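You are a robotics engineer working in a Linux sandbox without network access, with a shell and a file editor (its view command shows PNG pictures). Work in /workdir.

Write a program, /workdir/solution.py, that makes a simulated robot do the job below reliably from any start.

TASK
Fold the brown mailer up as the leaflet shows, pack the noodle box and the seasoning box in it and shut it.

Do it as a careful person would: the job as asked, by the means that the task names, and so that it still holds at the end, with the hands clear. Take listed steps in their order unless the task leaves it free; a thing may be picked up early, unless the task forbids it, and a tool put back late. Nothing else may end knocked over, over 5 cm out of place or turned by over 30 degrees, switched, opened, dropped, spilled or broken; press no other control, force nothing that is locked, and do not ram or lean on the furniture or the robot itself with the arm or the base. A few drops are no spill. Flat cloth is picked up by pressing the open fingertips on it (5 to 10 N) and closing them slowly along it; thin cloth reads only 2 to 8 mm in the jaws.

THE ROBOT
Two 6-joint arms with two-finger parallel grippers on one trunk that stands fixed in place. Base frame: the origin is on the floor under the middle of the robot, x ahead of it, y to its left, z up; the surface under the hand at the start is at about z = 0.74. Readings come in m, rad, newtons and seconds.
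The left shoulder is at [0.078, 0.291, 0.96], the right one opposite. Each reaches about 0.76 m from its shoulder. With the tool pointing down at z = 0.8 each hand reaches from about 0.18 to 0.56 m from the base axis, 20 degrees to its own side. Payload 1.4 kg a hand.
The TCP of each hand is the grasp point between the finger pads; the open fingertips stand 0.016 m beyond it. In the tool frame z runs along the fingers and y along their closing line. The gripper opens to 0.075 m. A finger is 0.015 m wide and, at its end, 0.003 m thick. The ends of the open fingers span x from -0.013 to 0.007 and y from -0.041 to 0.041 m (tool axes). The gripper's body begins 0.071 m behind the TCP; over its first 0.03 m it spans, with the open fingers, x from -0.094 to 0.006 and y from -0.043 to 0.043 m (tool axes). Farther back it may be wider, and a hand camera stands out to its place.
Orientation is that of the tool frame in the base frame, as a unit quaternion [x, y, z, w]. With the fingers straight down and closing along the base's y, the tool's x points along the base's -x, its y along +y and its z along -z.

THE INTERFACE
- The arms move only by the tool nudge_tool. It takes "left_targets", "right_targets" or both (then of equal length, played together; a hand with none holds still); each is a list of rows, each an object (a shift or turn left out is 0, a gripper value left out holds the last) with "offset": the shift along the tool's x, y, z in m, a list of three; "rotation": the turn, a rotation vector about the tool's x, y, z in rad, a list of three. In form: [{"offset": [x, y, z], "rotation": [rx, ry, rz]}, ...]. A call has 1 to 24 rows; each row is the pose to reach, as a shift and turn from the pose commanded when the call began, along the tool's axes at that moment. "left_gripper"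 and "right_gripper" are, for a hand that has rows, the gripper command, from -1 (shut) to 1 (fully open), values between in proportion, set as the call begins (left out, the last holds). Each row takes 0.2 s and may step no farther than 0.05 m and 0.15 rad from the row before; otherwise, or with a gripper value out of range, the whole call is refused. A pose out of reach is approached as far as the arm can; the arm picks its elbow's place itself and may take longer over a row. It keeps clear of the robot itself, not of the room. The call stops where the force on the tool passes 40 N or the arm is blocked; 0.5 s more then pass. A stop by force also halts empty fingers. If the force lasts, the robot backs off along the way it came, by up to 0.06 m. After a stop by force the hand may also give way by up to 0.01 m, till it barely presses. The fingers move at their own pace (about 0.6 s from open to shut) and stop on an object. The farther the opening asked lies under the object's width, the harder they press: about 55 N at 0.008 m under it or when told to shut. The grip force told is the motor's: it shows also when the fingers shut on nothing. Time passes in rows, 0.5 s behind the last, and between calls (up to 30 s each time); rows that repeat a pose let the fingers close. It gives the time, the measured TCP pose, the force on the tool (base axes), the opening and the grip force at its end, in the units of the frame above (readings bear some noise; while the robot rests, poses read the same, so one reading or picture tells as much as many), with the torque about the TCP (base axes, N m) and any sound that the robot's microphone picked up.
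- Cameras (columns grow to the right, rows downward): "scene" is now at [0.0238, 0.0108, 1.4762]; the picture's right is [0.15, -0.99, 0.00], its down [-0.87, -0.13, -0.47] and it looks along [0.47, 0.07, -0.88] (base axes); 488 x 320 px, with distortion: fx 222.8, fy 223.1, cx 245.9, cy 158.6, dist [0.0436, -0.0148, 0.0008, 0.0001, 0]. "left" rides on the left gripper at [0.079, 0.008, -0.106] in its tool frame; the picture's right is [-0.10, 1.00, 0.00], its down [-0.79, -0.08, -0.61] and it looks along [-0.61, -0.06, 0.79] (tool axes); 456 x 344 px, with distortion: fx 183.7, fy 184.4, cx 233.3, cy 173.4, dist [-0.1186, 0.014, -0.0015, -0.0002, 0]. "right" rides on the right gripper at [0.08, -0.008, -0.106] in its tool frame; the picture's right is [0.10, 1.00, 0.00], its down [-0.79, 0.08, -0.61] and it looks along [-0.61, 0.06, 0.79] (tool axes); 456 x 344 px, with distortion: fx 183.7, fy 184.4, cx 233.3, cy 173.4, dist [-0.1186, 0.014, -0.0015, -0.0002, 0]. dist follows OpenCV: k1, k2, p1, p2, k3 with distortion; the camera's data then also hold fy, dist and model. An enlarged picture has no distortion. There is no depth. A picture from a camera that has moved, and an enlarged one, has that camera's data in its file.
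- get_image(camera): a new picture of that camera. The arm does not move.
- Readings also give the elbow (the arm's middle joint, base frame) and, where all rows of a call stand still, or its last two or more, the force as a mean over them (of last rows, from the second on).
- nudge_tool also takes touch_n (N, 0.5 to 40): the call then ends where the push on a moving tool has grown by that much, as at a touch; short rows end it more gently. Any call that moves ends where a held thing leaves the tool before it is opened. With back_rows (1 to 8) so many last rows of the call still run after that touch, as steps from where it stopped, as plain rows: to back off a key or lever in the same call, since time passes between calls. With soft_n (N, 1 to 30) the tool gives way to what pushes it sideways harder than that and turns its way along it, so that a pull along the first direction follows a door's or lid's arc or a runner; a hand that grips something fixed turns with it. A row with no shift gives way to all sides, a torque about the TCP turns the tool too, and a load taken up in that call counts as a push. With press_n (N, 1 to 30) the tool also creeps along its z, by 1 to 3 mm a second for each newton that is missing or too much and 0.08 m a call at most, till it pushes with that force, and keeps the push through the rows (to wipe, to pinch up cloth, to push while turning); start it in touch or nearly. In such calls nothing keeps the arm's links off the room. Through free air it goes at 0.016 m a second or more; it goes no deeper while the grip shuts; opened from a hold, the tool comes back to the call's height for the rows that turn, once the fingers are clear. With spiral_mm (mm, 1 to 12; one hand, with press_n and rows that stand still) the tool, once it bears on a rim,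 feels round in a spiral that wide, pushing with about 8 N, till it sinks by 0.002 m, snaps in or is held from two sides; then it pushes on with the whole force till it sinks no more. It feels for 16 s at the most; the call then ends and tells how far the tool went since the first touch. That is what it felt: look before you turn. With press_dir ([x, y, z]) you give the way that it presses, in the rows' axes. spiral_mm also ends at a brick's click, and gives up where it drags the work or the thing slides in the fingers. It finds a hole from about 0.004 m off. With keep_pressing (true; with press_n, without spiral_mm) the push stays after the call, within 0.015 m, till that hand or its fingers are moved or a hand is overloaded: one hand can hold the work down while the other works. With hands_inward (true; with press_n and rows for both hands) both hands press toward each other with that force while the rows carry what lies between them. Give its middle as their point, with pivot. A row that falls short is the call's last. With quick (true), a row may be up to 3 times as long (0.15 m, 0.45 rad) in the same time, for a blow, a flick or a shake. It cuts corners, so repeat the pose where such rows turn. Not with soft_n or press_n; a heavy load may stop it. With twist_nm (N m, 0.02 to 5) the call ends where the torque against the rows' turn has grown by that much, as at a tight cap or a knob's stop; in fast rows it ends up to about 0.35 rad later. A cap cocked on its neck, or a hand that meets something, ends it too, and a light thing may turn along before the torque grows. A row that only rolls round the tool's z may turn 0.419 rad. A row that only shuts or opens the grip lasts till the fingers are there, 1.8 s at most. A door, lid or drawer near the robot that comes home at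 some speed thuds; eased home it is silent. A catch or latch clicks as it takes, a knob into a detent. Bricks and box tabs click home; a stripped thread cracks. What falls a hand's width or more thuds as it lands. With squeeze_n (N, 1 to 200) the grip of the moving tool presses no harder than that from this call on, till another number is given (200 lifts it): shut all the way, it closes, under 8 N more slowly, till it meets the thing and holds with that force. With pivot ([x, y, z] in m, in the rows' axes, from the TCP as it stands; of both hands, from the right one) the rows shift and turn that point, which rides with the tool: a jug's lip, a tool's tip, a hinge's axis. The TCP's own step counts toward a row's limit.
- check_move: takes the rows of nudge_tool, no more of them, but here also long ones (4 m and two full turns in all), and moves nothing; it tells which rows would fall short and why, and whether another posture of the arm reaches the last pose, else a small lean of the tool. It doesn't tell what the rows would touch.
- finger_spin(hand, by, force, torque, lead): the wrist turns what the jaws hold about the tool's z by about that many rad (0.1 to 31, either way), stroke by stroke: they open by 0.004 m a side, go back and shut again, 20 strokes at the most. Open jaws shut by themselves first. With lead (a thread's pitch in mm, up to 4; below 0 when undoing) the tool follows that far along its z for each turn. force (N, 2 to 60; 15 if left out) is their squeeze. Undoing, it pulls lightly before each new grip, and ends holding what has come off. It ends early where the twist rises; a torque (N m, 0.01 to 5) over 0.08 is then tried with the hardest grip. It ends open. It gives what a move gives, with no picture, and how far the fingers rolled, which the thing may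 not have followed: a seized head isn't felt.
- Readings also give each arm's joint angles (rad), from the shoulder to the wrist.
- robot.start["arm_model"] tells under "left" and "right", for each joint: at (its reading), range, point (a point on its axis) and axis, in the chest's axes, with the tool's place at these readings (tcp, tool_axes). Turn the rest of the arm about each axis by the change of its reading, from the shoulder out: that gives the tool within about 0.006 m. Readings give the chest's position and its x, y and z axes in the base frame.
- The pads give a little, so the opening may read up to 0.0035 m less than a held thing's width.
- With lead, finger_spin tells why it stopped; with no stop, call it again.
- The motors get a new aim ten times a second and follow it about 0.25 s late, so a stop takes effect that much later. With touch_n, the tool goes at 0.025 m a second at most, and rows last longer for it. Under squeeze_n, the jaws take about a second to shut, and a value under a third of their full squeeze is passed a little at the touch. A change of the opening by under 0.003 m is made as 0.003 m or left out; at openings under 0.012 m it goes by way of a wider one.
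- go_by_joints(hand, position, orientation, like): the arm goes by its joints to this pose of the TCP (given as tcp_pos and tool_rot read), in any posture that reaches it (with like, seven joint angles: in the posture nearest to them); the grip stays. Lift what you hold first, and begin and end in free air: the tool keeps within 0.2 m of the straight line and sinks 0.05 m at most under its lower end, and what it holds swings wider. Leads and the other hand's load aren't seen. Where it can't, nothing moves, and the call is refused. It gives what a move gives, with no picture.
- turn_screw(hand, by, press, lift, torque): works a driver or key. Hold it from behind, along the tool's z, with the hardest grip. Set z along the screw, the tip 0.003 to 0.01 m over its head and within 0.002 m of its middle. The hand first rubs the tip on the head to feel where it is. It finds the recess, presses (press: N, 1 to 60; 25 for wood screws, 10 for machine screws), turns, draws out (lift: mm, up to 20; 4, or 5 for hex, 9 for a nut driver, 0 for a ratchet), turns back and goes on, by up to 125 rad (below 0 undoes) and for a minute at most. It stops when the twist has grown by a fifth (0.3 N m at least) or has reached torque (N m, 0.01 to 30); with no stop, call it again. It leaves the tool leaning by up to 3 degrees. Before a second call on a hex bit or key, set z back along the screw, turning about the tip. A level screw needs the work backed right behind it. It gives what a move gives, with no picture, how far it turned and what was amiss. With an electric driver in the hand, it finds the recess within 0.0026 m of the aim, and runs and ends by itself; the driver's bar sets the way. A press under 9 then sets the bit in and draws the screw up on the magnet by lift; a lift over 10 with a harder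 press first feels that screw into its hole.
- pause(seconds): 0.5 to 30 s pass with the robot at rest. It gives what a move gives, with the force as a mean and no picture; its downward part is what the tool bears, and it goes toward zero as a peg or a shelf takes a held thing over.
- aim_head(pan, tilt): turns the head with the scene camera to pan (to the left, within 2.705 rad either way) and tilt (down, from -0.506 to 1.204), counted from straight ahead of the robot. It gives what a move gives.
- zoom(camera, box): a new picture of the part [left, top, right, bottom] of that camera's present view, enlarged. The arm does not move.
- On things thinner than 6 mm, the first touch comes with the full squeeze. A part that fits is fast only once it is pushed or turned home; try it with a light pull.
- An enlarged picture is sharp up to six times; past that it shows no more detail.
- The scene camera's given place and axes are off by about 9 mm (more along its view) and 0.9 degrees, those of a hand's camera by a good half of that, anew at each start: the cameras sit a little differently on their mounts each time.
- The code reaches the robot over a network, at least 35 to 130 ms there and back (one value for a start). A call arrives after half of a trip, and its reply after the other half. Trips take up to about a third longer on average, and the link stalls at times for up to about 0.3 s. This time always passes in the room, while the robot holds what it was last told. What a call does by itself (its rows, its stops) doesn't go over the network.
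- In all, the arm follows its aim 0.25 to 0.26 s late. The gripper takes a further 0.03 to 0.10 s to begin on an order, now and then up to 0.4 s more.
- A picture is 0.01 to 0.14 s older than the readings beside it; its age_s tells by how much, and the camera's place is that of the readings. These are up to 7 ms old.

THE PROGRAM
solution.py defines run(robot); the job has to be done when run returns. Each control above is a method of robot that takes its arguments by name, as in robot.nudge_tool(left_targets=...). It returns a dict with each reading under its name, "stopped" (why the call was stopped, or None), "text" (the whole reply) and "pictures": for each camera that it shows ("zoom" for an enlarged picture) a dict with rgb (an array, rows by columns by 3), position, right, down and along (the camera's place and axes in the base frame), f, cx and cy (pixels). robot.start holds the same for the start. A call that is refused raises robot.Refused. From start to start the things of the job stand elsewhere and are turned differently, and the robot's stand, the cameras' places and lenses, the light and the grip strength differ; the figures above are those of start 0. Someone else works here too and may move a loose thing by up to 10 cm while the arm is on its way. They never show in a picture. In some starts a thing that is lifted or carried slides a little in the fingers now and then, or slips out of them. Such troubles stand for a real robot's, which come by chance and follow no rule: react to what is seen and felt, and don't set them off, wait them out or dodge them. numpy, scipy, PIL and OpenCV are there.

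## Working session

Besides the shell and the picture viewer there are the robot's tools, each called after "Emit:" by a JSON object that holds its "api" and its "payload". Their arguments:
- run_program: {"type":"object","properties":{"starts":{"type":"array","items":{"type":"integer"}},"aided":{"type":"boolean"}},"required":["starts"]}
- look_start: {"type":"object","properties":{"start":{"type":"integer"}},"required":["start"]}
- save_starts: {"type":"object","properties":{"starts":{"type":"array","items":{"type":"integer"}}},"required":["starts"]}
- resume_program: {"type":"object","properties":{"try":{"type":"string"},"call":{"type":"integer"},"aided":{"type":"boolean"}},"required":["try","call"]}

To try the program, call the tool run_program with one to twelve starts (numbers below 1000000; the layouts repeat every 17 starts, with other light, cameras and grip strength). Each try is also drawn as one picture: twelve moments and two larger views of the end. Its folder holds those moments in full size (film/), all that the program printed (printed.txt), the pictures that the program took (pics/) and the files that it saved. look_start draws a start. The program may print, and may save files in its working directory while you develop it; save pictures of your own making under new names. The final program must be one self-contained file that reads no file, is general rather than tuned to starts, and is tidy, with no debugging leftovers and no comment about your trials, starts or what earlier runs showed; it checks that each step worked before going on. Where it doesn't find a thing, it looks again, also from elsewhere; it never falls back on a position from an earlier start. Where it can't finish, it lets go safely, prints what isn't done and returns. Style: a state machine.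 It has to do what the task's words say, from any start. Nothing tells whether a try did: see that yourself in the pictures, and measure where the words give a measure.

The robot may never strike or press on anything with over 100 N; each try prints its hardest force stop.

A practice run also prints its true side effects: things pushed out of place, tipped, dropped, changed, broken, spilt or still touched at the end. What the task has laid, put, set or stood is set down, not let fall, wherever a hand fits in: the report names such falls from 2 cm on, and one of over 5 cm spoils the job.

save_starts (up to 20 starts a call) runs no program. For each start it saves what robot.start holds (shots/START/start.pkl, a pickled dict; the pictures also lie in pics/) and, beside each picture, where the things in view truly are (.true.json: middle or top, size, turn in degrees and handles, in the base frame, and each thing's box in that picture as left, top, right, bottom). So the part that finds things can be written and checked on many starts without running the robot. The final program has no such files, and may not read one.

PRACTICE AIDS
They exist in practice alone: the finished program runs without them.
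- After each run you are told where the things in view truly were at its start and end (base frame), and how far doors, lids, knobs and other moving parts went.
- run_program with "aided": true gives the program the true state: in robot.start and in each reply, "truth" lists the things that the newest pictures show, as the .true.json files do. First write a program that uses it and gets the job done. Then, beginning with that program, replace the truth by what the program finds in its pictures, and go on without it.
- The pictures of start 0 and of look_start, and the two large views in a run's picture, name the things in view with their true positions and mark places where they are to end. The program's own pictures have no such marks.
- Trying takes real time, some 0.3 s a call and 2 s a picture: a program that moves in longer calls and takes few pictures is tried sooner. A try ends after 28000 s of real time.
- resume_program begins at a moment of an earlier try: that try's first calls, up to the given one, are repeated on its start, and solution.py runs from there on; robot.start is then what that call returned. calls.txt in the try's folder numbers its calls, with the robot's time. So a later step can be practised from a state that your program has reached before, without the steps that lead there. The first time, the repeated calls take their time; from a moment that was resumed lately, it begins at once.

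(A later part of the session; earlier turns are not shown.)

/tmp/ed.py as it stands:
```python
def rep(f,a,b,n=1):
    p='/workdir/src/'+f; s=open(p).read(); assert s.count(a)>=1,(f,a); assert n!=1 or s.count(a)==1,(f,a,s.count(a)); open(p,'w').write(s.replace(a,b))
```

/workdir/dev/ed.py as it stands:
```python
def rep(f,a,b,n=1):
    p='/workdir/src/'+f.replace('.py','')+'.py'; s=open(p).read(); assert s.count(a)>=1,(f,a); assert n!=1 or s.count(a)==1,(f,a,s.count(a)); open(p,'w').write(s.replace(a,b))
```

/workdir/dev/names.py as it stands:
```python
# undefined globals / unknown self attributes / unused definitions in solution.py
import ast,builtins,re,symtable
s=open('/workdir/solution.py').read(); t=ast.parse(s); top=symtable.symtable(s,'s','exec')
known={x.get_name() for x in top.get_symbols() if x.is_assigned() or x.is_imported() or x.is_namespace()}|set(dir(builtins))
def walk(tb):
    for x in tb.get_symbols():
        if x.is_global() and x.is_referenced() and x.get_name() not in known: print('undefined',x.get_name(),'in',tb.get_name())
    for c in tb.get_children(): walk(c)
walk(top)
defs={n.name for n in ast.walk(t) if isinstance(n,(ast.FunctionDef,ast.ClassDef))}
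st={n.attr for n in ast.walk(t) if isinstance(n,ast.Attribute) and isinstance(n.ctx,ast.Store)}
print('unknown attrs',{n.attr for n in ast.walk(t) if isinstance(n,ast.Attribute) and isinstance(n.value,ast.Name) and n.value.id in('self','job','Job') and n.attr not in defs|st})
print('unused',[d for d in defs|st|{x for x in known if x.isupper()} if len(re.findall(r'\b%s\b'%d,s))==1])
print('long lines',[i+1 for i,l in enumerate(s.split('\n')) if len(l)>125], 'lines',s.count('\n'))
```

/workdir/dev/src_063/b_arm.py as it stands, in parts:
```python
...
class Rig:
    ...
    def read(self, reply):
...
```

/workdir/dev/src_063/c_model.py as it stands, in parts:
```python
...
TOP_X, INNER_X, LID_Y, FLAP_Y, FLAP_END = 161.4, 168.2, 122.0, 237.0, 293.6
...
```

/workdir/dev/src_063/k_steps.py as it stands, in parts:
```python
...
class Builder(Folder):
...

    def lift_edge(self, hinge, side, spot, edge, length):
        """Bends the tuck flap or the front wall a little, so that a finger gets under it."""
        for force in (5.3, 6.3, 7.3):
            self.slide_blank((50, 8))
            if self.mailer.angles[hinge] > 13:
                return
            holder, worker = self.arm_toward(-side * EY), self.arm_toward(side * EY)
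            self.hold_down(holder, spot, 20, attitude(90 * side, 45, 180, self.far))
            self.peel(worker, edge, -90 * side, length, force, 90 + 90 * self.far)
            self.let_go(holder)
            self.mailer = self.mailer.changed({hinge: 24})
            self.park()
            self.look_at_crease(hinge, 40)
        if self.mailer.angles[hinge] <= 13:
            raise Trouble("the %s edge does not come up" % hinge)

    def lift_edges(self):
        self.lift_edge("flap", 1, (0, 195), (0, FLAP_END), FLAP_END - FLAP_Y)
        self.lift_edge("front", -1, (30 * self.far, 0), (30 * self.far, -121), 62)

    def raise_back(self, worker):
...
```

```bash
cd /workdir && cat src/h_work.py src/i_place.py
```

```text
# ---------------------------------------------------------------- looking and getting about

VIEW_TURNS = [(-15, 0, 0), (10, 30, 70), (-45, -35, -60), (-40, 35, -75), (8, -30, -80), (-45, -30, 85),
              (-55, 20, 30), (5, -40, 25), (-10, 42, -20)]
GAZES = [(0.0, 1.1), (0.55, 1.0), (-0.55, 1.0)]
PARKED = vec(-1.2, 0.2, 1.55, 1.25, np.pi / 2, 0)
LYING = vec(4, 4, 0.2, 0.05, 0.05, 2)
UNCALIBRATED = vec(8, 8, 8, 1, 1, 2)


def crease_guesses(hinge, top=110):
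    low = -44 if "ear" in hinge[0] else 0
    return [{hinge: angle} for angle in range(low, top, 22)]


class Worker(Rig):
    """The robot with what it knows of the table, the mailer and the boxes."""

    def __init__(self, robot):
        super().__init__(robot)
        for arm in self.arms:
            arm.mount = inverse(arm.forward(arm.joints)) @ reported_pose(robot.start["pictures"][arm.name])
        self.head_error = np.zeros(6)
        self.head = self.gaze = None
        self.mailer = None
        self.boxes = {}
        self.near_edge, self.right_end, self.left_end, self.far_limit = 100.0, -500.0, 500.0, 640.0
        self.white = None
        self.sightings, self.places = [], []
        self.locked = set()
        self.holder = None
        self.failures = 0

    def solids(self):
        """What hides the mailer or its outline: the robot, and the floor before the table."""
        floor = Solid(block((60, self.near_edge + 5), (-700, 700), (TABLE - 1, TABLE)))
        return ([s for arm in self.arms for s in arm_solids(arm, arm.joints, arm.width)]
                + [(floor, np.eye(4)), (TRUNK[0], np.eye(4))])

    def room(self, arm, but=()):
        other = self.other(arm)
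        points = [mailer_points(self.mailer, but)] if self.mailer else []
        points += [box.points() for name, box in self.boxes.items() if name not in but]
        return Room(points, self.far_limit, arm_solids(other, other.joints, other.width))

    def travel(self, arm, goal, width=None, rest=0, keep=18.0):
        """Takes a hand through free air to a pose, or to joint angles."""
        if goal.ndim == 2:
            goal, margin = arm.solve(goal)
            if margin < 0:
                raise Trouble("a pose lies out of the %s arm's reach" % arm.name)
        if width is not None and width < arm.width - 10:
            self.grip({arm: width})
        widest = arm.width if width is None else max(width, arm.width)
        for _ in range(3):
            way = plan_way(arm, arm.aimed, goal, widest, self.room(arm), keep)
            if way is None:
                break
            try:
                return self.sweep(arm, way, width, rest)
            except OutOfReach:
                self.anchor(arm)
        raise Trouble("the %s arm finds no free way" % arm.name)

    def park(self, *arms):
        for arm in arms or self.arms:
            if abs(arm.aimed - PARKED).max() > 0.05:
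                self.travel(arm, PARKED)
            if arm.adrift:
                self.anchor(arm)

    def turn_head(self, pan=0.0, tilt=1.1):
        if self.gaze != (pan, tilt):
            self.read(self.robot.aim_head(pan=pan, tilt=tilt))
            self.gaze, self.head = (pan, tilt), None

    def look_around(self, find, name):
        """What `find` finds with the head straight, or else with the head turned."""
        for gaze in GAZES:
            self.turn_head(*gaze)
            found = find()
            if found:
                break
        self.turn_head()
        if not found:
            raise Trouble("the %s is not to be seen" % name)
        return found

    def scene(self, points=None, border=12):
        """A picture from the head, enlarged to these points if there are any."""
        if points is None or self.head is None:
            data = self.robot.get_image(camera="scene")["pictures"]["scene"]
            self.head = {**data, "rgb": data["rgb"] * 0}
        if points is not None:
            whole = Picture(self.head, reported_pose(self.head) @ twist(self.head_error))
            pixels = whole.project(points)[0]
            low, high = pixels.min(0) - border, pixels.max(0) + border
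            half = np.minimum(max(((high - low) / whole.size).max(), 1 / 6), 1) * whole.size / 2
            middle = np.clip((low + high) / 2, half, whole.size - half)
            box = [int(round(v)) for v in np.r_[middle - half, middle + half]]
            data = self.robot.zoom(camera="scene", box=box)["pictures"]["zoom"]
        picture = Picture(data, reported_pose(data) @ twist(self.head_error), self.solids())
        picture.reported = reported_pose(data)
        return picture

    def hand_picture(self, arm):
        data = self.robot.get_image(camera=arm.name)["pictures"][arm.name]
        return Picture(data, arm.camera_pose(arm.joints), self.solids())

    def search_mailer(self, shape, yaws):
        """Finds the mailer, folded like `shape` and turned by one of these angles, anywhere on the table."""
        def find():
            picture = self.scene()
            fits = [Fit(shape.changed(frame=T), [picture], vec(10, 10, 0.2, 0.05, 0.05, 4))
                    for T in TopView(picture).likely_places(shape, yaws, picture.eye[:3, 3])]
            best = max(fits, key=lambda fit: fit.score)
            return best.mailer if best.share > 0.45 else None

        self.mailer = self.look_around(find, "mailer")

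    def survey(self):
        self.near_edge = 100.0
        view = TopView(self.scene())
        self.white = view.table_colour
        self.near_edge, self.right_end, self.left_end, self.far_limit = view.table_bounds(self.mailer)

    def fit_mailer(self, *guesses, spread=LYING):
        """Fits the mailer's place and creases to a new picture; each list of guesses is tried in turn.

        Gives False if the picture speaks against the model, which stays as it is if the arms hide the mailer.
        """
        known, spread = self.mailer, spread if self.places else np.maximum(spread, UNCALIBRATED)
        guesses = [group for group in guesses if self.locked.isdisjoint(group[0])]
        loose = {h: 3.0 for h in HINGES if any(abs(a) > 5 and hangs_on(h, n) for n, a in known.angles.items())}
        loose.update({h: 9.0 for group in guesses for h in group[0]})
        loose = {h: doubt for h, doubt in loose.items() if h not in self.locked}
        pictures = [self.scene(np.vstack([known.changed(guess).corners() for guess in sum(guesses, [{}])]))]
        keep_look(self, pictures, guesses, spread)
        fit = Fit(known, pictures, spread, loose)
        for group in guesses:
            fits = [Fit(known.changed(guess), pictures, spread, loose) for guess in group
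                    if any(abs(known.angles[h] - angle) > 10 for h, angle in guess.items())]
            fit = max([fit] + fits, key=lambda f: f.score)
            known = known.changed({h: fit.mailer.angles[h] for h in group[0]})
        if fit.share < 0.6:
            fit = max(fit, Fit(fit.mailer, pictures, spread * 4, loose), key=lambda f: f.score)
        seen_log(self, fit, loose)
        if fit.shown > 55 and fit.share > 0.5:
            T = fit.mailer.frame
            self.mailer = fit.mailer.changed(frame=placed(*T[:2, 3], yaw_of(T)))
        return fit.shown <= 55 or fit.share > 0.5

    def look_at_mailer(self, *guesses, spread=LYING):
        """Brings the model up to date, and searches the table if the mailer is not where it was."""
        if not self.fit_mailer(*guesses, spread=spread):
            self.search_mailer(self.mailer, yaw_of(self.mailer.frame) + np.arange(-70, 71, 5))
            if not self.fit_mailer(*guesses, spread=spread):
                raise Trouble("the mailer does not look as it should")

    def look_at_crease(self, hinge, top=110):
        self.look_at_mailer(crease_guesses(hinge, top))
        return self.mailer.angles[hinge]

    def look_at_box(self, name):
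        """Finds a box on the table: where it was last seen, else anywhere."""
        areas = [(self.boxes[name].frame[:3, 3], 110)] if name in self.boxes else []
        areas += [(vec(self.near_edge + 230, y, TABLE), 270) for y in (480, -480, 0)]

        def find():
            for middle, half in areas:
                box = find_box(name, self.scene(middle + block((-half, half), (-half, half), (0,))), self.white)
                if box:
                    return box if half < 200 else find_box(name, self.scene(box.points()), self.white) or box
            return next(filter(None, (find_box(name, self.hand_picture(arm), self.white) for arm in self.arms)), None)

        self.boxes[name] = self.look_around(find, name)
        return self.boxes[name]

    def approach(self, arm, T, width, keep=10):
        self.travel(arm, T, width, keep=keep)
        self.confirm_mailer()

    def confirm_mailer(self):
        """Makes sure that the mailer still lies where it was."""
        before = self.mailer.frame
        if not self.fit_mailer() or (vec(*apart(before, self.mailer.frame)) > (8, 3)).any():
            raise Trouble("the mailer is no longer where it was")

    def view_pose(self, arm, turns, chance):
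        """Joint angles at which the hand is turned about so and its camera shows much of the blank."""
        room, best = self.room(arm), (70, None)
        eye = Picture(self.robot.start["pictures"][arm.name], np.eye(4))
        outline = np.vstack([PANELS[n].outline for n in NAMES])
        outline = apply(self.mailer.frame, np.insert(outline, 2, 0, 1))
        for k in range(60):
            at = apply(self.mailer.frame, (*chance.uniform((-130, -70), (130, 180)), chance.uniform(60, 140)))
            pitch, lean, roll = np.radians(turns) * (1 - k / 150)
            azimuth = np.arctan2(*(at - arm.base)[1::-1])
            R = about_z(azimuth) @ about_y(pitch) @ about_x(arm.side * lean) @ about_z(arm.side * roll) @ FINGERS_DOWN
            q, margin = arm.solve(pose(at, R))
            if margin > 0.1:
                eye.eye = arm.camera_pose(q)
                pixels, shown = eye.project(outline)
                count = 100 * (shown & (pixels[:, 1] < 150 + 0.5 * abs(pixels[:, 0] - eye.centre[0]))).mean()
                count = 70 + count - 0.3 * k
                if count > best[0] and room.gap(arm_solids(arm, q, FULL_WIDTH)) > 35:
                    best = count, q
        return best[1]

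    def learn_errors(self, views):
        """Looks at the flat blank with all cameras and fits the robot's hidden errors to it."""
        self.look_at_mailer()
        session, chance = len(self.places), np.random.default_rng()
        picture = self.scene(self.mailer.corners())
        first = Fit(self.mailer, [picture], UNCALIBRATED)
        sightings = [Sighting(None, picture.reported, picture, first, session)]
        for arm in self.arms:
            goals = [q for q in (self.view_pose(arm, t, chance) for t in VIEW_TURNS[:views]) if q is not None]
            pictures = []
            while goals:
                goal = goals.pop(int(np.argmin([abs(q - arm.aimed).max() for q in goals])))
                self.travel(arm, goal, FULL_WIDTH, rest=2, keep=30)
                picture = self.hand_picture(arm)
                fit = Fit(self.mailer, [picture], vec(5, 5, 5, 1, 1, 1) * (1 if session else 4))
                pictures.append(picture)
                if fit.count > 60 and fit.share > 0.55:
                    sightings.append(Sighting(arm, arm.joints, picture, fit, session))
            self.park(arm)
            if sum(s.arm is arm for s in sightings) < views // 2:
                raise Trouble("the %s camera does not find the blank where it was" % arm.name)
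            arm.ends = finger_ends(arm, pictures)
        last = Fit(first.mailer, [self.scene(self.mailer.corners())], UNCALIBRATED)
        if last.share < 0.6 * first.share or (vec(*apart(first.mailer.frame, last.mailer.frame)) > (3, 1)).any():
            raise Trouble("the blank has been moved")
        self.sightings += sightings
        self.head_error, self.places = calibrate(self.arms, self.head_error, self.sightings, self.places + [self.mailer.frame])
        self.mailer = Mailer(self.places[-1])
        self.survey()
        log("calibrated", len(sightings), "table", self.near_edge, self.right_end, self.left_end, self.far_limit)

# ---------------------------------------------------------------- moving things about

BLANK_MIDDLE = vec(0, 60, 0)


def line(A, B, step=15.0, swing=5.0, about=(0, 0, 0)):
    """Poses from A to B, on which the point `about` goes straight."""
    P = pose(about)
    n = max(1, int(np.ceil((vec(*apart(A @ P, B @ P)) / (step, swing)).max())))
    return [between(A @ P, B @ P, k / n) @ inverse(P) for k in range(n + 1)]


class Mover(Worker):

    def work_place(self):
        """Where the blank's walls are raised: before the robot, with the lid to the nearer side."""
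        return placed(min(400, self.far_limit - 225), 0, 0 if self.mailer.frame[0, 0] > 0 else 180)

    def blank_way(self):
        """The blank's frames on its way to the work place: first along, then round."""
        now, goal = self.mailer.frame, self.work_place()
        arrived = pose(apply(goal, BLANK_MIDDLE) - apply(now, BLANK_MIDDLE)) @ now
        if apart(now, goal)[1] < 15:
            return line(now, goal, about=BLANK_MIDDLE)
        return line(now, arrived)[:-1] + line(arrived, goal, about=BLANK_MIDDLE)

    def drag(self, ways):
        """Presses shut fingertips down on what lies under their first poses and draws it through the others."""
        self.move({arm: [shift(z=z) @ way[0] for z in (14, 6, 1, -3, -6)] for arm, way in ways.items()}, rest=1)
        for _ in range(4):
            log("drag", *[arm.push.round() for arm in ways])
            light = [arm for arm in ways if arm.push[2] > -9]
            if light:
                self.move({arm: [shift(z=-2.5) @ arm.aim] for arm in light}, rest=1)
        self.move({arm: [shift(z=arm.aim[2, 3] - way[0][2, 3]) @ T for T in way[1:]] for arm, way in ways.items()},
                  step=18, rest=2)
        for _ in range(4):
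            lags = {arm: (way[-1] - arm.pose)[:2, 3] for arm, way in ways.items()}
            log("lag", *[lag.round() for lag in lags.values()], *[arm.push.round() for arm in ways])
            leads = {arm: shift(*lag.clip(-14, 14)) @ arm.aim for arm, lag in lags.items() if np.linalg.norm(lag) > 4}
            leads = {arm: [T] for arm, T in leads.items() if np.linalg.norm(arm.push) < 24
                     and self.can_reach(arm, [shift(z=20) @ T], 0, Room([], self.far_limit), gap=4)}
            if not leads:
                break
            self.move(leads, step=8, rest=2)
        self.move({arm: [shift(z=5) @ arm.pose, shift(z=45) @ arm.pose] for arm in ways})

    def can_reach(self, arm, poses, width, room, gap=3.0):
        solved = [arm.solve(T) for T in poses]
        return (min(m for _, m in solved) > 0.05
                and all(room.gap(arm_solids(arm, q, width)) > gap for q, _ in solved))

    def track(self, arm, spot, way, both):
        """The poses of a fingertip that stays on this spot of the blank, as far along its way as it can."""
        poses = []
        for frame in way:
            at = apply(frame, (*spot, CARD))
            T = hand(at, -EZ, arm.base - at)
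            if (at[0] < max(self.near_edge + 35, 265) or (both and arm.side * (at - apply(frame, BLANK_MIDDLE))[1] < 80)
                    or arm.margin([T, shift(z=45) @ T]) < 0.12):
                break
            poses.append(T)
        return poses

    def stroke(self, way):
        """Tracks for one hand that draws the blank along, or for two that also turn it."""
        flat = [PANELS[name] for name, T in self.mailer.frames().items() if T[2, 2] > cos(6)]
        spots = [p for p in np.array(block(range(-210, 211, 15), range(-105, 280, 15), (0,)))[:, :2]
                 if all(min(panel.outside(p + d) for panel in flat) < 0
                        for d in 17 * vec((1, 1), (1, -1), (-1, 1), (-1, -1)))]
        along = apply(way[-1], BLANK_MIDDLE) - apply(way[0], BLANK_MIDDLE)

        def best(arms, both):
            tracks = [(arm, self.track(arm, spot, way, both), np.linalg.norm(spot - BLANK_MIDDLE[:2]))
                      for arm in arms for spot in spots]
            if both:
                ranked = sorted((t for t in tracks if t[2] > 100), key=lambda t: -len(t[1]) - min(t[2], 170) / 100)
            else:
                ranked = sorted((t for t in tracks if t[2] < 130), key=lambda t: t[2] / 15 - len(t[1]))
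            rooms = {arm: self.room(arm) for arm in arms}
            for arm, poses, _ in ranked:
                if len(poses) > 1 and self.can_reach(arm, [shift(z=15) @ poses[0]], 0, rooms[arm], 8):
                    return {arm: poses}
            raise Trouble("no hand can slide the blank")

        if np.linalg.norm(along) > 90:
            way = line(way[0], pose(along) @ way[0])
            ways = best(self.arms, False)
        else:
            ways = {**best([self.left], True), **best([self.right], True)}
        count = min(len(poses) for poses in ways.values())
        return {arm: poses[:count] for arm, poses in ways.items()}, way[count - 1]

    def slide_blank(self, tolerance=(15, 5)):
        """Slides the blank to the work place, unless it lies within this distance and angle of it."""
        self.look_at_mailer()
        for _ in range(9):
            if (vec(*apart(self.mailer.frame, self.work_place())) < tolerance).all():
                return
            ways, reached = self.stroke(self.blank_way())
            for arm, way in ways.items():
                self.approach(arm, shift(z=30) @ way[0], 0, keep=18)
            self.drag(ways)
            self.mailer = self.mailer.changed(frame=between(self.mailer.frame, reached, 0.9))
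            self.park()
            self.look_at_mailer(spread=LYING * 3)
        raise Trouble("the blank does not come to the work place")

    def arm_for(self, box):
        return self.left if box.frame[1, 3] > 0 else self.right

    def grasps(self, box, leans=(0,)):
        """The ways in which the nearer hand can take a box by its long sides, in the box's frame."""
        arm = self.arm_for(box)
        room = self.room(arm, but=[box.name])
        grasps = [turn(EY, lean, (0, 0, 5)) @ hand(vec(0, 0, 5), -EZ, s * EX) for lean in leans for s in (1, -1)]
        return [g for g in grasps if self.can_reach(arm, [box.frame @ g], FULL_WIDTH, room, gap=-3)
                and self.can_reach(arm, [shift(z=z) @ box.frame @ g for z in (12, 45)], FULL_WIDTH, room, gap=7)]

    def draw_nearer(self, arm, box):
        """Draws a box that lies too far off toward the arm, with a fingertip on its top."""
        top = apply(box.frame, box.size[2] * EZ)
        inward = unit((arm.base - top) * (1, 1, 0))
        for lean in range(20, 70, 5):
            T = hand(top + 5 * sin(lean) * EZ, -cos(lean) * EZ - sin(lean) * inward, inward)
            if arm.margin([T, shift(z=30) @ T]) > 0.08:
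                self.travel(arm, shift(z=30) @ T, 0)
                return self.drag({arm: line(T, pose(110 * inward) @ T)})
        raise Trouble("the %s lies out of reach" % box.name)

    def take_box(self, arm, box, grasp):
        """Grips a box after a close look at it, and lifts it a little."""
        self.travel(arm, shift(z=45) @ box.frame @ grasp, FULL_WIDTH, rest=1)
        seen = find_box(box.name, self.hand_picture(arm), self.white, near=box.frame[:3, 3])
        turned = seen and wrap(2 * (yaw_of(seen.frame) - yaw_of(box.frame))) / 2
        log("box by hand", seen and seen.frame[:2, 3] - box.frame[:2, 3], turned)
        if seen is None or np.linalg.norm(seen.frame[:2, 3] - box.frame[:2, 3]) > 25 or abs(turned) > 10:
            raise Trouble("the %s is no longer where it was" % box.name)
        box.frame = placed(*seen.frame[:2, 3], yaw_of(box.frame) + turned)
        T = box.frame @ grasp
        self.move({arm: [shift(z=35) @ T]})
        self.move({arm: [T]}, step=12, rest=1)
        self.grip({arm: 0}, squeeze_n=25)
        if abs(arm.width - box.size[1]) > 6:
            raise Trouble("the %s is not in the fingers" % box.name)
        del self.boxes[box.name]
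        arm.load, arm.taken_at = [Solid(apply(inverse(T), box.points((2, 2, 2))))], T
        self.move({arm: [shift(z=12) @ T]}, step=15)

    def carry(self, arm, goal):
        """Takes the box in the fingers straight to a pose, low over the table, or else round what is in the way."""
        stops = zip(np.linspace(arm.aim[:3, 3], goal[:3, 3], 10), np.linspace(arm.aimed, arm.solve(goal)[0], 10))
        way = [pose(at, arm.true_pose(q)[:3, :3]) for at, q in stops][1:]
        if self.can_reach(arm, way, arm.width, self.room(arm)):
            self.move({arm: way}, step=25)
        else:
            log("carry by travel")
            self.travel(arm, goal, keep=10)

    def set_down(self, arm, T):
        """Lowers the box in the fingers onto the table and lets it go."""
        self.move({arm: [shift(z=-1) @ T]}, step=6, rest=1)
        arm.load = []
        self.grip({arm: FULL_WIDTH})
        self.move({arm: [shift(z=45) @ T]})

    def clear_box(self, name, taken):
        """Sets a box aside unless it lies clear of the points in `taken`, where an upright hand can take it."""
        def spare(frame):
            return np.linalg.norm(Box(name, frame).points((5, 3, 1))[:, None, :2] - taken[:, :2], axis=2).min()

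        for _ in range(5):
            box = self.look_at_box(name)
            if self.grasps(box) and spare(box.frame) > 40:
                return
            arm, grasps = self.arm_for(box), self.grasps(box, (0, 15, -15, 30, -30, 45, -45))
            if grasps:
                room = self.room(arm, but=[name])
                homes = [placed(x, arm.side * y, yaw) for y in range(450, 640, 20)
                         for x in self.near_edge + vec(85, 130, 180, 230) for yaw in range(0, 360, 30)
                         if self.right_end + 55 < arm.side * y < self.left_end - 55 and x > 300]
                homes.sort(key=lambda H: sum(apart(H, box.frame)) + 100 * abs(H[1, 0]))
                plans = ((g, H) for H in homes if spare(H) > 55 and self.grasps(Box(name, shift(x=15) @ H))
                         for g in grasps[:3]
                         if self.can_reach(arm, [shift(z=12) @ T @ g for T in line(box.frame, H, 50, 20)], 60, room))
                grasp, home = next(plans, (None, None))
                if grasp is None:
                    raise Trouble("there is no room to set the %s aside" % name)
                self.take_box(arm, box, grasp)
                self.move({arm: [shift(z=12) @ home @ grasp]}, step=20)
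                self.set_down(arm, home @ grasp)
                self.boxes[name] = Box(name, home)
            else:
                self.draw_nearer(arm, box)
            self.park(arm)
        raise Trouble("the %s does not get out of the way" % name)

    def make_room(self):
        self.look_at_mailer()
        taken = [mailer_points(self.mailer.changed(frame=frame))[::12] for frame in self.blank_way()[::2]]
        taken = np.vstack(taken + [block(np.linspace(200, 640, 16), np.linspace(-370, 370, 25), (TABLE,))])
        for name in BOX_SIZES:
            self.clear_box(name, taken)
```

```bash
cd /workdir && cat src/l_shut.py
```

```text
# ---------------------------------------------------------------- packing and shutting

TUCK_X = -40.0
TUCK_KEYS = [(14, 110, 4), (23, 113, 6), (32, 115, 10), (42, 117, 19), (51, 121, 28), (58, 122, 35), (66, 120, 42)]
LID_GUESSES = [{"lid": lid, "flap": flap} for lid in range(0, 90, 22) for flap in (25, 60, 92)]


class Packer(Builder):

    def packed_box(self, name, level):
        """The box as it is seen inside the mailer, lying this high, or None."""
        picture = self.scene(apply(self.mailer.frame, block((-90, 90), (-58, 58), (0, 50))))
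        box = find_box(name, picture, self.white, TABLE + level)
        log("packed", box and (inverse(self.mailer.frame) @ box.frame)[:3, 3], box and yaw_of(box.frame), self.robot.tstr())
        if box and (abs(apply(inverse(self.mailer.frame), box.frame[:3, 3])[:2]) < (SIDE_X, WALL_Y)).all():
            return box
        return None

    def pack(self, name):
        """Sets a box into the mailer: the noodle box on the base, the seasoning box on the noodle box."""
        self.face_front()
        spot = vec(0, 13, CARD)
        if name == "seasoning box":
            spot = apply(inverse(self.mailer.frame) @ self.boxes["noodle box"].frame, BOX_SIZES["noodle box"][2] * EZ)
            spot[:2] = spot[:2].clip((-25, -5), (25, 15))
        if not self.failures or not self.packed_box(name, spot[2]):
            self.clear_box(name, mailer_points(self.mailer)[::4])
            self.put_in(self.boxes[name], spot)
            self.look_at_mailer()
        box = self.packed_box(name, spot[2])
        if box is None:
            raise Trouble("the %s is not to be seen in the mailer" % name)
        self.boxes[name] = box

    def put_in(self, box, spot):
        arm, grasp = self.arm_for(box), self.grasps(box)[0]
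        tipped = turn(EX, 14, (0, -box.size[1] / 2, 0))

        def over(height, aside=0, before=0):
            at = shift(spot[0] - arm.side * aside, spot[1] - before, height)
            return self.mailer.frame @ at @ tipped @ hand(grasp[:3, 3], -EZ, -arm.side * EX)

        self.take_box(arm, box, grasp)
        self.move({arm: [shift(z=10) @ arm.aim]})
        self.carry(arm, over(24, 205, 15))
        self.confirm_mailer()
        self.move({arm: [over(86, 195, 15), over(86, 0, 15)]}, step=20)
        lead = self.steer(arm, [(over(76), 0 * EZ)], step=15)
        lead = self.steer(arm, [(over(spot[2] + 8), 0 * EZ)], lead, step=15)
        self.move({arm: [pose(lead) @ over(spot[2] - 3)]}, step=4, rest=1)
        say(self, arm, tag="down")
        arm.load = []
        self.grip({arm: box.size[1] + 4})
        self.grip({arm: box.size[1] + 12})
        self.move({arm: [over(spot[2]) @ shift(z=-25), over(spot[2] + 10) @ shift(z=-60)]}, step=15)
        self.park(arm)

    def fold_wing(self, side):
        """One finger pushes a wing round while the other gets behind the lid; then the jaws close on both."""
        worker, hinge = self.arm_toward(side * EX), ("wing", side)
        self.hold_front(side, 14)
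        give = ramp((-14, 0), (15, 9), (90, 0))

        def at(angle, width):
            T, normal = self.bearing({hinge: angle, "lid": give(angle)}, hinge, (side * (WING_X + 32), 160), attitude(174, 69, 354, side))
            return pose((width / 2 + 1.5) * self.mailer.frame[:3, 1]) @ T, normal * np.interp(angle, (0, 30, 100, 125), (0, 3, 3, 0))

        rest, goal = self.look_at_crease(hinge), 152
        for _ in range(3):
            if rest >= 86:
                break
            self.travel(worker, at(rest - 14, 52)[0] @ shift(z=-40), 52, keep=8)
            lead = self.steer(worker, [at(a, 52) for a in np.linspace(rest - 14, 103, 12)], step=12)
            say(self, worker, tag="round")
            for angle in (113, 125, 138, goal):
                width = 32 * sin(angle) + CARD + max(0, 130 - angle) / 2
                lead = self.steer(worker, [at(angle, width)], lead, widths={worker: width}, step=6, squeeze_n=25)
                say(self, worker, tag="wing %d w%.0f" % (angle, width))
            self.read(self.robot.pause(seconds=10))
            say(self, worker, tag="held")
            self.move({worker: [at(120, 52)[0], at(100, 52)[0], at(75, 52)[0], at(75, 52)[0] @ shift(z=-50)]}, {worker: 52}, step=12)
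            self.mailer = self.mailer.changed({hinge: set_angle(goal)})
            rest = self.look_at_crease(hinge)
            goal += min(90 - rest, 8)
        self.park(worker)
        self.let_loose()
        if self.look_at_crease(hinge) < 84:
            raise Trouble("the wing springs back")

    def look_at_lid(self):
        """Fits lid and tuck flap to a picture from beside the mailer, as the head sees both nearly edge on."""
        arm = self.right
        views = [self.mailer.frame @ shift(205, -20, 180) @ attitude(175, lean, 180) for lean in (58, 52, 46)]
        self.travel(arm, max(views, key=lambda T: min(arm.margin([T]), 0.1)), FULL_WIDTH, rest=2, keep=30)
        pictures, loose = [self.hand_picture(arm)], {"lid": 9.0, "flap": 12.0}
        keep_look(self, pictures, "side", None)
        fit = max((Fit(self.mailer.changed(guess), pictures, vec(4, 4, 3, 0.7, 0.7, 1.5), loose)
                   for guess in LID_GUESSES), key=lambda f: f.score)
        seen_log(self, fit, loose)
        if fit.share < 0.5:
            raise Trouble("the lid does not look as it should")
        self.mailer = self.mailer.changed({hinge: fit.mailer.angles[hinge] for hinge in loose})
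        self.locked |= set(loose)
        return self.mailer.angles["lid"], self.mailer.angles["flap"]

    def at_flap_edge(self, lid, flap, lean, above):
        """A hand from the front whose fingers' flank passes this far above the tuck flap's edge."""
        edge = apply(self.mailer.changed({"lid": lid, "flap": flap}).frames()["flap"], (0, FLAP_END, CARD / 2))
        R = pose(R=self.mailer.frame[:3, :3]) @ attitude(92, lean, 2)
        return pose(edge + 14 * R[:3, 2] + above * np.sign(R[2, 1]) * R[:3, 1]) @ R

    def fold_flap(self, goal):
        """Presses on the tuck flap's edge with a nearly level finger, so that it folds while the lid stays up."""
        arm, lid, flap = self.right, self.mailer.angles["lid"], self.mailer.angles["flap"]
        down = -self.mailer.frames()["lid"][:3, 1]

        def at(angle):
            leaning = lid + (angle - flap) / 10
            T = self.at_flap_edge(leaning, angle, 76, 4.5 + max(0, leaning + angle - 100) / 4)
            return T, down * np.clip(angle - flap, 0, 25) / (7 * sin(angle))

        self.travel(arm, shift(z=25) @ at(flap)[0], 0, keep=12)
        lead = self.steer(arm, [(shift(z=7) @ at(flap)[0], 0 * EZ)], step=8)
        for angles in np.linspace(flap, goal, 9).reshape(3, 3):
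            lead = self.steer(arm, [at(angle) for angle in angles], lead, step=8)
            say(self, arm, tag="flap %d lead %s" % (angles[-1], lead.round()))
        self.read(self.robot.pause(seconds=5))
        self.move({arm: [at(angle)[0] for angle in np.linspace(goal - 15, 40, 5)] + [shift(z=30) @ at(30)[0]]}, step=12)
        self.mailer = self.mailer.changed({"flap": set_angle(goal)})
        if self.look_at_lid()[1] < 48:
            raise Trouble("the tuck flap springs back")

    def open_lid(self):
        """Lifts a half shut lid by the tuck flap's edge and bends it back, so that it stays up."""
        arm, lid, flap = self.right, self.mailer.angles["lid"], self.mailer.angles["flap"]
        lean = ramp((0, 42), (45, 32), (65, 22))
        self.block_back()
        T = self.at_flap_edge(lid, flap, lean(lid), -14)
        self.travel(arm, T @ shift(z=-30), 0, keep=10)
        lead = self.steer(arm, [(T @ shift(z=6), 0 * EZ)], step=10)
        for angles in np.linspace(lid, -24, 9).reshape(3, 3):
            way = [(self.at_flap_edge(a, flap - 6, lean(a), -6) @ shift(z=6), 0 * EZ) for a in angles]
            lead = self.steer(arm, way, lead, step=15)
            say(self, arm, tag="open %d" % angles[-1])
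        self.read(self.robot.pause(seconds=10))
        way = [self.at_flap_edge(a, flap, lean(a), -9) for a in (-10, 5, 20, 35)]
        self.move({arm: way + [way[-1] @ shift(z=-50)]}, step=15)
        self.mailer = self.mailer.changed({"lid": 12})
        self.let_go(self.left)
        self.park(self.left)
        if self.look_at_lid()[0] > 30:
            raise Trouble("the lid does not stay up")

    def block_back(self):
        """The left fingertips stand on the table behind the back wall, so that the mailer cannot slide off."""
        arm = self.left
        behind = touching(vec(TUCK_X, WALL_Y + CARD / 2, 3), -EY, attitude(195, 49, 275, -1))
        self.approach(arm, self.mailer.frame @ shift(0, 22, 35) @ behind, 0)
        self.holder, T, back = arm, self.mailer.frame @ behind, self.mailer.frame[:3, 1]
        lead = self.steer(arm, [(pose(12 * back + 8 * EZ) @ T, 0 * EZ), (pose(5 * EZ) @ T, -back)], step=10)
        self.move({arm: [pose(lead) @ arm.pushing(shift(z=-2) @ T, -15 * EZ - push * back) for push in (1, 4)]},
                  step=5, rest=1)
        say(self, arm, tag="block")
        self.look_at_mailer()

    def over_lid(self, lean):
        """A hand that closes across the lid's front edge, with its fingers' lowest corners at 0, and the way it opens."""
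        aslant = np.interp(lean, (10, 40), (30, 15))
        T = pose(R=self.mailer.frame[:3, :3]) @ turn(EX, lean) @ shift(z=6 * sin(aslant)) @ attitude(180, aslant, 0)
        return T, self.mailer.frame[:3, :3] @ vec(0, cos(lean), sin(lean))

    def astride_lid(self, lid, flap, lean, width=None):
        """An open hand with a fingertip on the tuck flap, the force that it takes and the opening that meets the lid."""
        frames = self.mailer.changed({"lid": lid, "flap": flap}).frames()
        T, across = self.over_lid(lean)
        tip, normal = apply(frames["flap"], (TUCK_X, FLAP_Y + 36, 0)), frames["lid"][:3, 2]
        force = frames["flap"][:3, 2] * 4 * np.clip((flap - self.mailer.angles["flap"]) / 45, 0, 1)
        if width is None:
            width = (apply(frames["lid"], (0, FLAP_Y, 0)) - tip) @ normal / (across @ normal)
            force = force + 3 * normal
        return pose(tip + width / 2 * across) @ T, force, width

    def on_lid(self, lid, lean, width):
        """A hand of this opening whose upper fingertip bears on the lid near its front, and the force that it takes."""
        frame = self.mailer.changed({"lid": lid}).frames()["lid"]
        T, across = self.over_lid(lean)
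        return pose(apply(frame, (TUCK_X, FLAP_Y - 28, 0)) - width / 2 * across) @ T, 4 * frame[:3, 2]

    def tuck(self):
        """Astride the lid's front edge, the right hand leads the flap in behind the front wall.

        The mailer is taken to slide back as far as the fingertips behind it give way.
        """
        arm, lid, flap = self.right, self.mailer.angles["lid"], self.mailer.angles["flap"]
        frame, blocked_at = self.mailer.frame, self.left.pose[:3, 3]
        T = self.astride_lid(lid, flap, 8, 60)[0]
        self.travel(arm, shift(z=30) @ T, 60, keep=10)
        lead = self.steer(arm, [(shift(z=8) @ T, 0 * EZ)], step=8)
        way = [self.astride_lid(lid + (f - flap) / 7, f, 6, 60)[:2] for f in np.linspace(flap, 106, 5)]
        lead = self.steer(arm, way, lead, step=8)
        say(self, arm, tag="down lead %s" % lead.round())
        for key in TUCK_KEYS:
            if key[0] > lid + 6:
                slid = max(0, (self.left.pose[:3, 3] - blocked_at) @ frame[:3, 1])
                self.mailer = self.mailer.changed(frame=frame @ shift(y=slid))
                T, force, width = self.astride_lid(*key)
                lead = self.steer(arm, [(T, force)], lead, widths={arm: width}, step=6, swing=4, squeeze_n=25)
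                say(self, arm, tag="tuck %s w%.0f slid %.1f lead %s" % (key[:2], width, slid, lead.round()))
        self.mailer = self.mailer.changed({"lid": 68, "flap": 104})
        return self.steer(arm, [self.on_lid(69, 26, 41)], lead, widths={arm: 41}, step=5, swing=4)

    def press_lid(self, lead):
        """The upper fingertip presses the lid home and keeps it so for a while."""
        arm = self.right
        for lid in (72, 80, 89):
            lead = self.steer(arm, [self.on_lid(lid, 16, 54)], lead, widths={arm: 54}, step=5, swing=4)
            say(self, arm, tag="lid %d" % lid)
        T = self.on_lid(90, 16, 54)[0]
        self.move({arm: [pose(lead) @ arm.pushing(T, -10 * EZ)]}, rest=1)
        self.read(self.robot.pause(seconds=20))
        say(self, arm, tag="pressed")
        self.move({arm: [T, shift(z=20) @ T]}, step=5)
        self.move({arm: [shift(z=130) @ T]})
        self.mailer = self.mailer.changed({"lid": 88, "flap": 92})

    def shut(self):
        lid, flap = self.look_at_lid()
        if lid > 70 or flap > 85:
            self.block_back()
            self.travel(self.right, shift(z=30) @ self.on_lid(min(lid, 72), 16, 54)[0], 54, keep=10)
            self.press_lid(0 * EZ)
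        else:
            if lid > 30:
                self.open_lid()
            self.face_front()
            if flap < 48 or lid > 30:
                self.fold_flap(122 if lid > 30 else 106)
            self.block_back()
            self.press_lid(self.tuck())
        self.let_go(self.left)
        self.read(self.robot.pause(seconds=20))
        lid = self.look_at_lid()[0]
        self.park()
        if lid < 78:
            raise Trouble("the lid does not stay shut")
```

```bash
cd /workdir && python3 - <<'EOF'
exec(open('/workdir/dev/ed.py').read())
rep('k_steps', '''    def lift_edge(self, hinge, side, spot, edge, length):
        """Bends the tuck flap or the front wall a little, so that a finger gets under it."""
        for force in (5.3, 6.3, 7.3):
''', '''    def lift_edge(self, hinge, side, spot, edge, length, forces):
        """Bends the tuck flap or the front wall a little, so that a finger gets under it."""
        for force in forces:
''')
rep('k_steps', '''        self.lift_edge("flap", 1, (0, 195), (0, FLAP_END), FLAP_END - FLAP_Y)
        self.lift_edge("front", -1, (30 * self.far, 0), (30 * self.far, -121), 62)
''', '''        self.lift_edge("flap", 1, (0, 195), (0, FLAP_END), FLAP_END - FLAP_Y, (5.3, 6.3, 7.3))
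        self.lift_edge("front", -1, (30 * self.far, 0), (30 * self.far, -121), 62, (6.4, 7.0, 7.6))
''')
EOF
python3 dev/build.py final && python3 dev/names.py; cat dev/build.py; cat dev/ov.sh
```

```text
unknown attrs {'CORNER', 'PITCH'}
unused ['run']
long lines [987, 1240, 1839, 1841, 1973, 1974, 1986] lines 2228
# build.py final | dev [max failures] [stop state] [checkpoint.pkl ...]
import sys,glob,base64,zlib,pickle,re
s=''.join(open(f).read() for f in sorted(glob.glob('/workdir/src/*.py')))
if sys.argv[1]=='final':
    s=re.sub(r'(?m)^ *(say|log|seen_log|keep_look|checkpoint)\(.*\n','',s)
    s=re.sub(r'\n{4,}','\n\n\n',s); s=re.sub(r'(?<!\n)\n\n(# -----)',r'\n\n\n\1',s)
else:
    s+=open('/workdir/dev/hooks.py').read()
    a=sys.argv[2:]; cks=[x for x in a if x.endswith('.pkl')]; a=[x for x in a if x not in cks]
    if cks:
        b=open(cks[0],'rb').read(); s+='RESUME = %r\n'%base64.b64encode(zlib.compress(b)).decode(); print('resume at call',pickle.loads(b)[0])
    s+='MOST_FAILURES = %s\nSTOP = %r\n'%(a[0] if a else 2, a[1].replace('_',' ') if len(a)>1 else None)
    s=s.replace('    job, name = Job(robot), "find the things"\n','    job, name = begin(robot)\n').replace('def run(robot):','def run_states(robot):')
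    s+=open('/workdir/dev/common.py').read()
compile(s,'solution.py','exec'); open('/workdir/solution.py','w').write(s)
# ov.sh RUN : troubles and ends of all starts of a run
cd /workdir; for d in runs/$1_start*; do echo "#### ${d##*start}"; grep -E '^(\*\*|   !!|   !F|== end)' $d/log.txt | grep -v '^   !!.*held thing\|^   !! #[0-9]* heard: [click, ]*$' | sed -e 's/(the readings.*//' -e "s/^\*\* Trouble in //" -e 's/a move was cut short: //' -e 's/^\(\*\* Not done: [^,]*\),.*/\1/' -e 's/out of reach, approached as far as the arm can: //' | cut -c1-170; done
```

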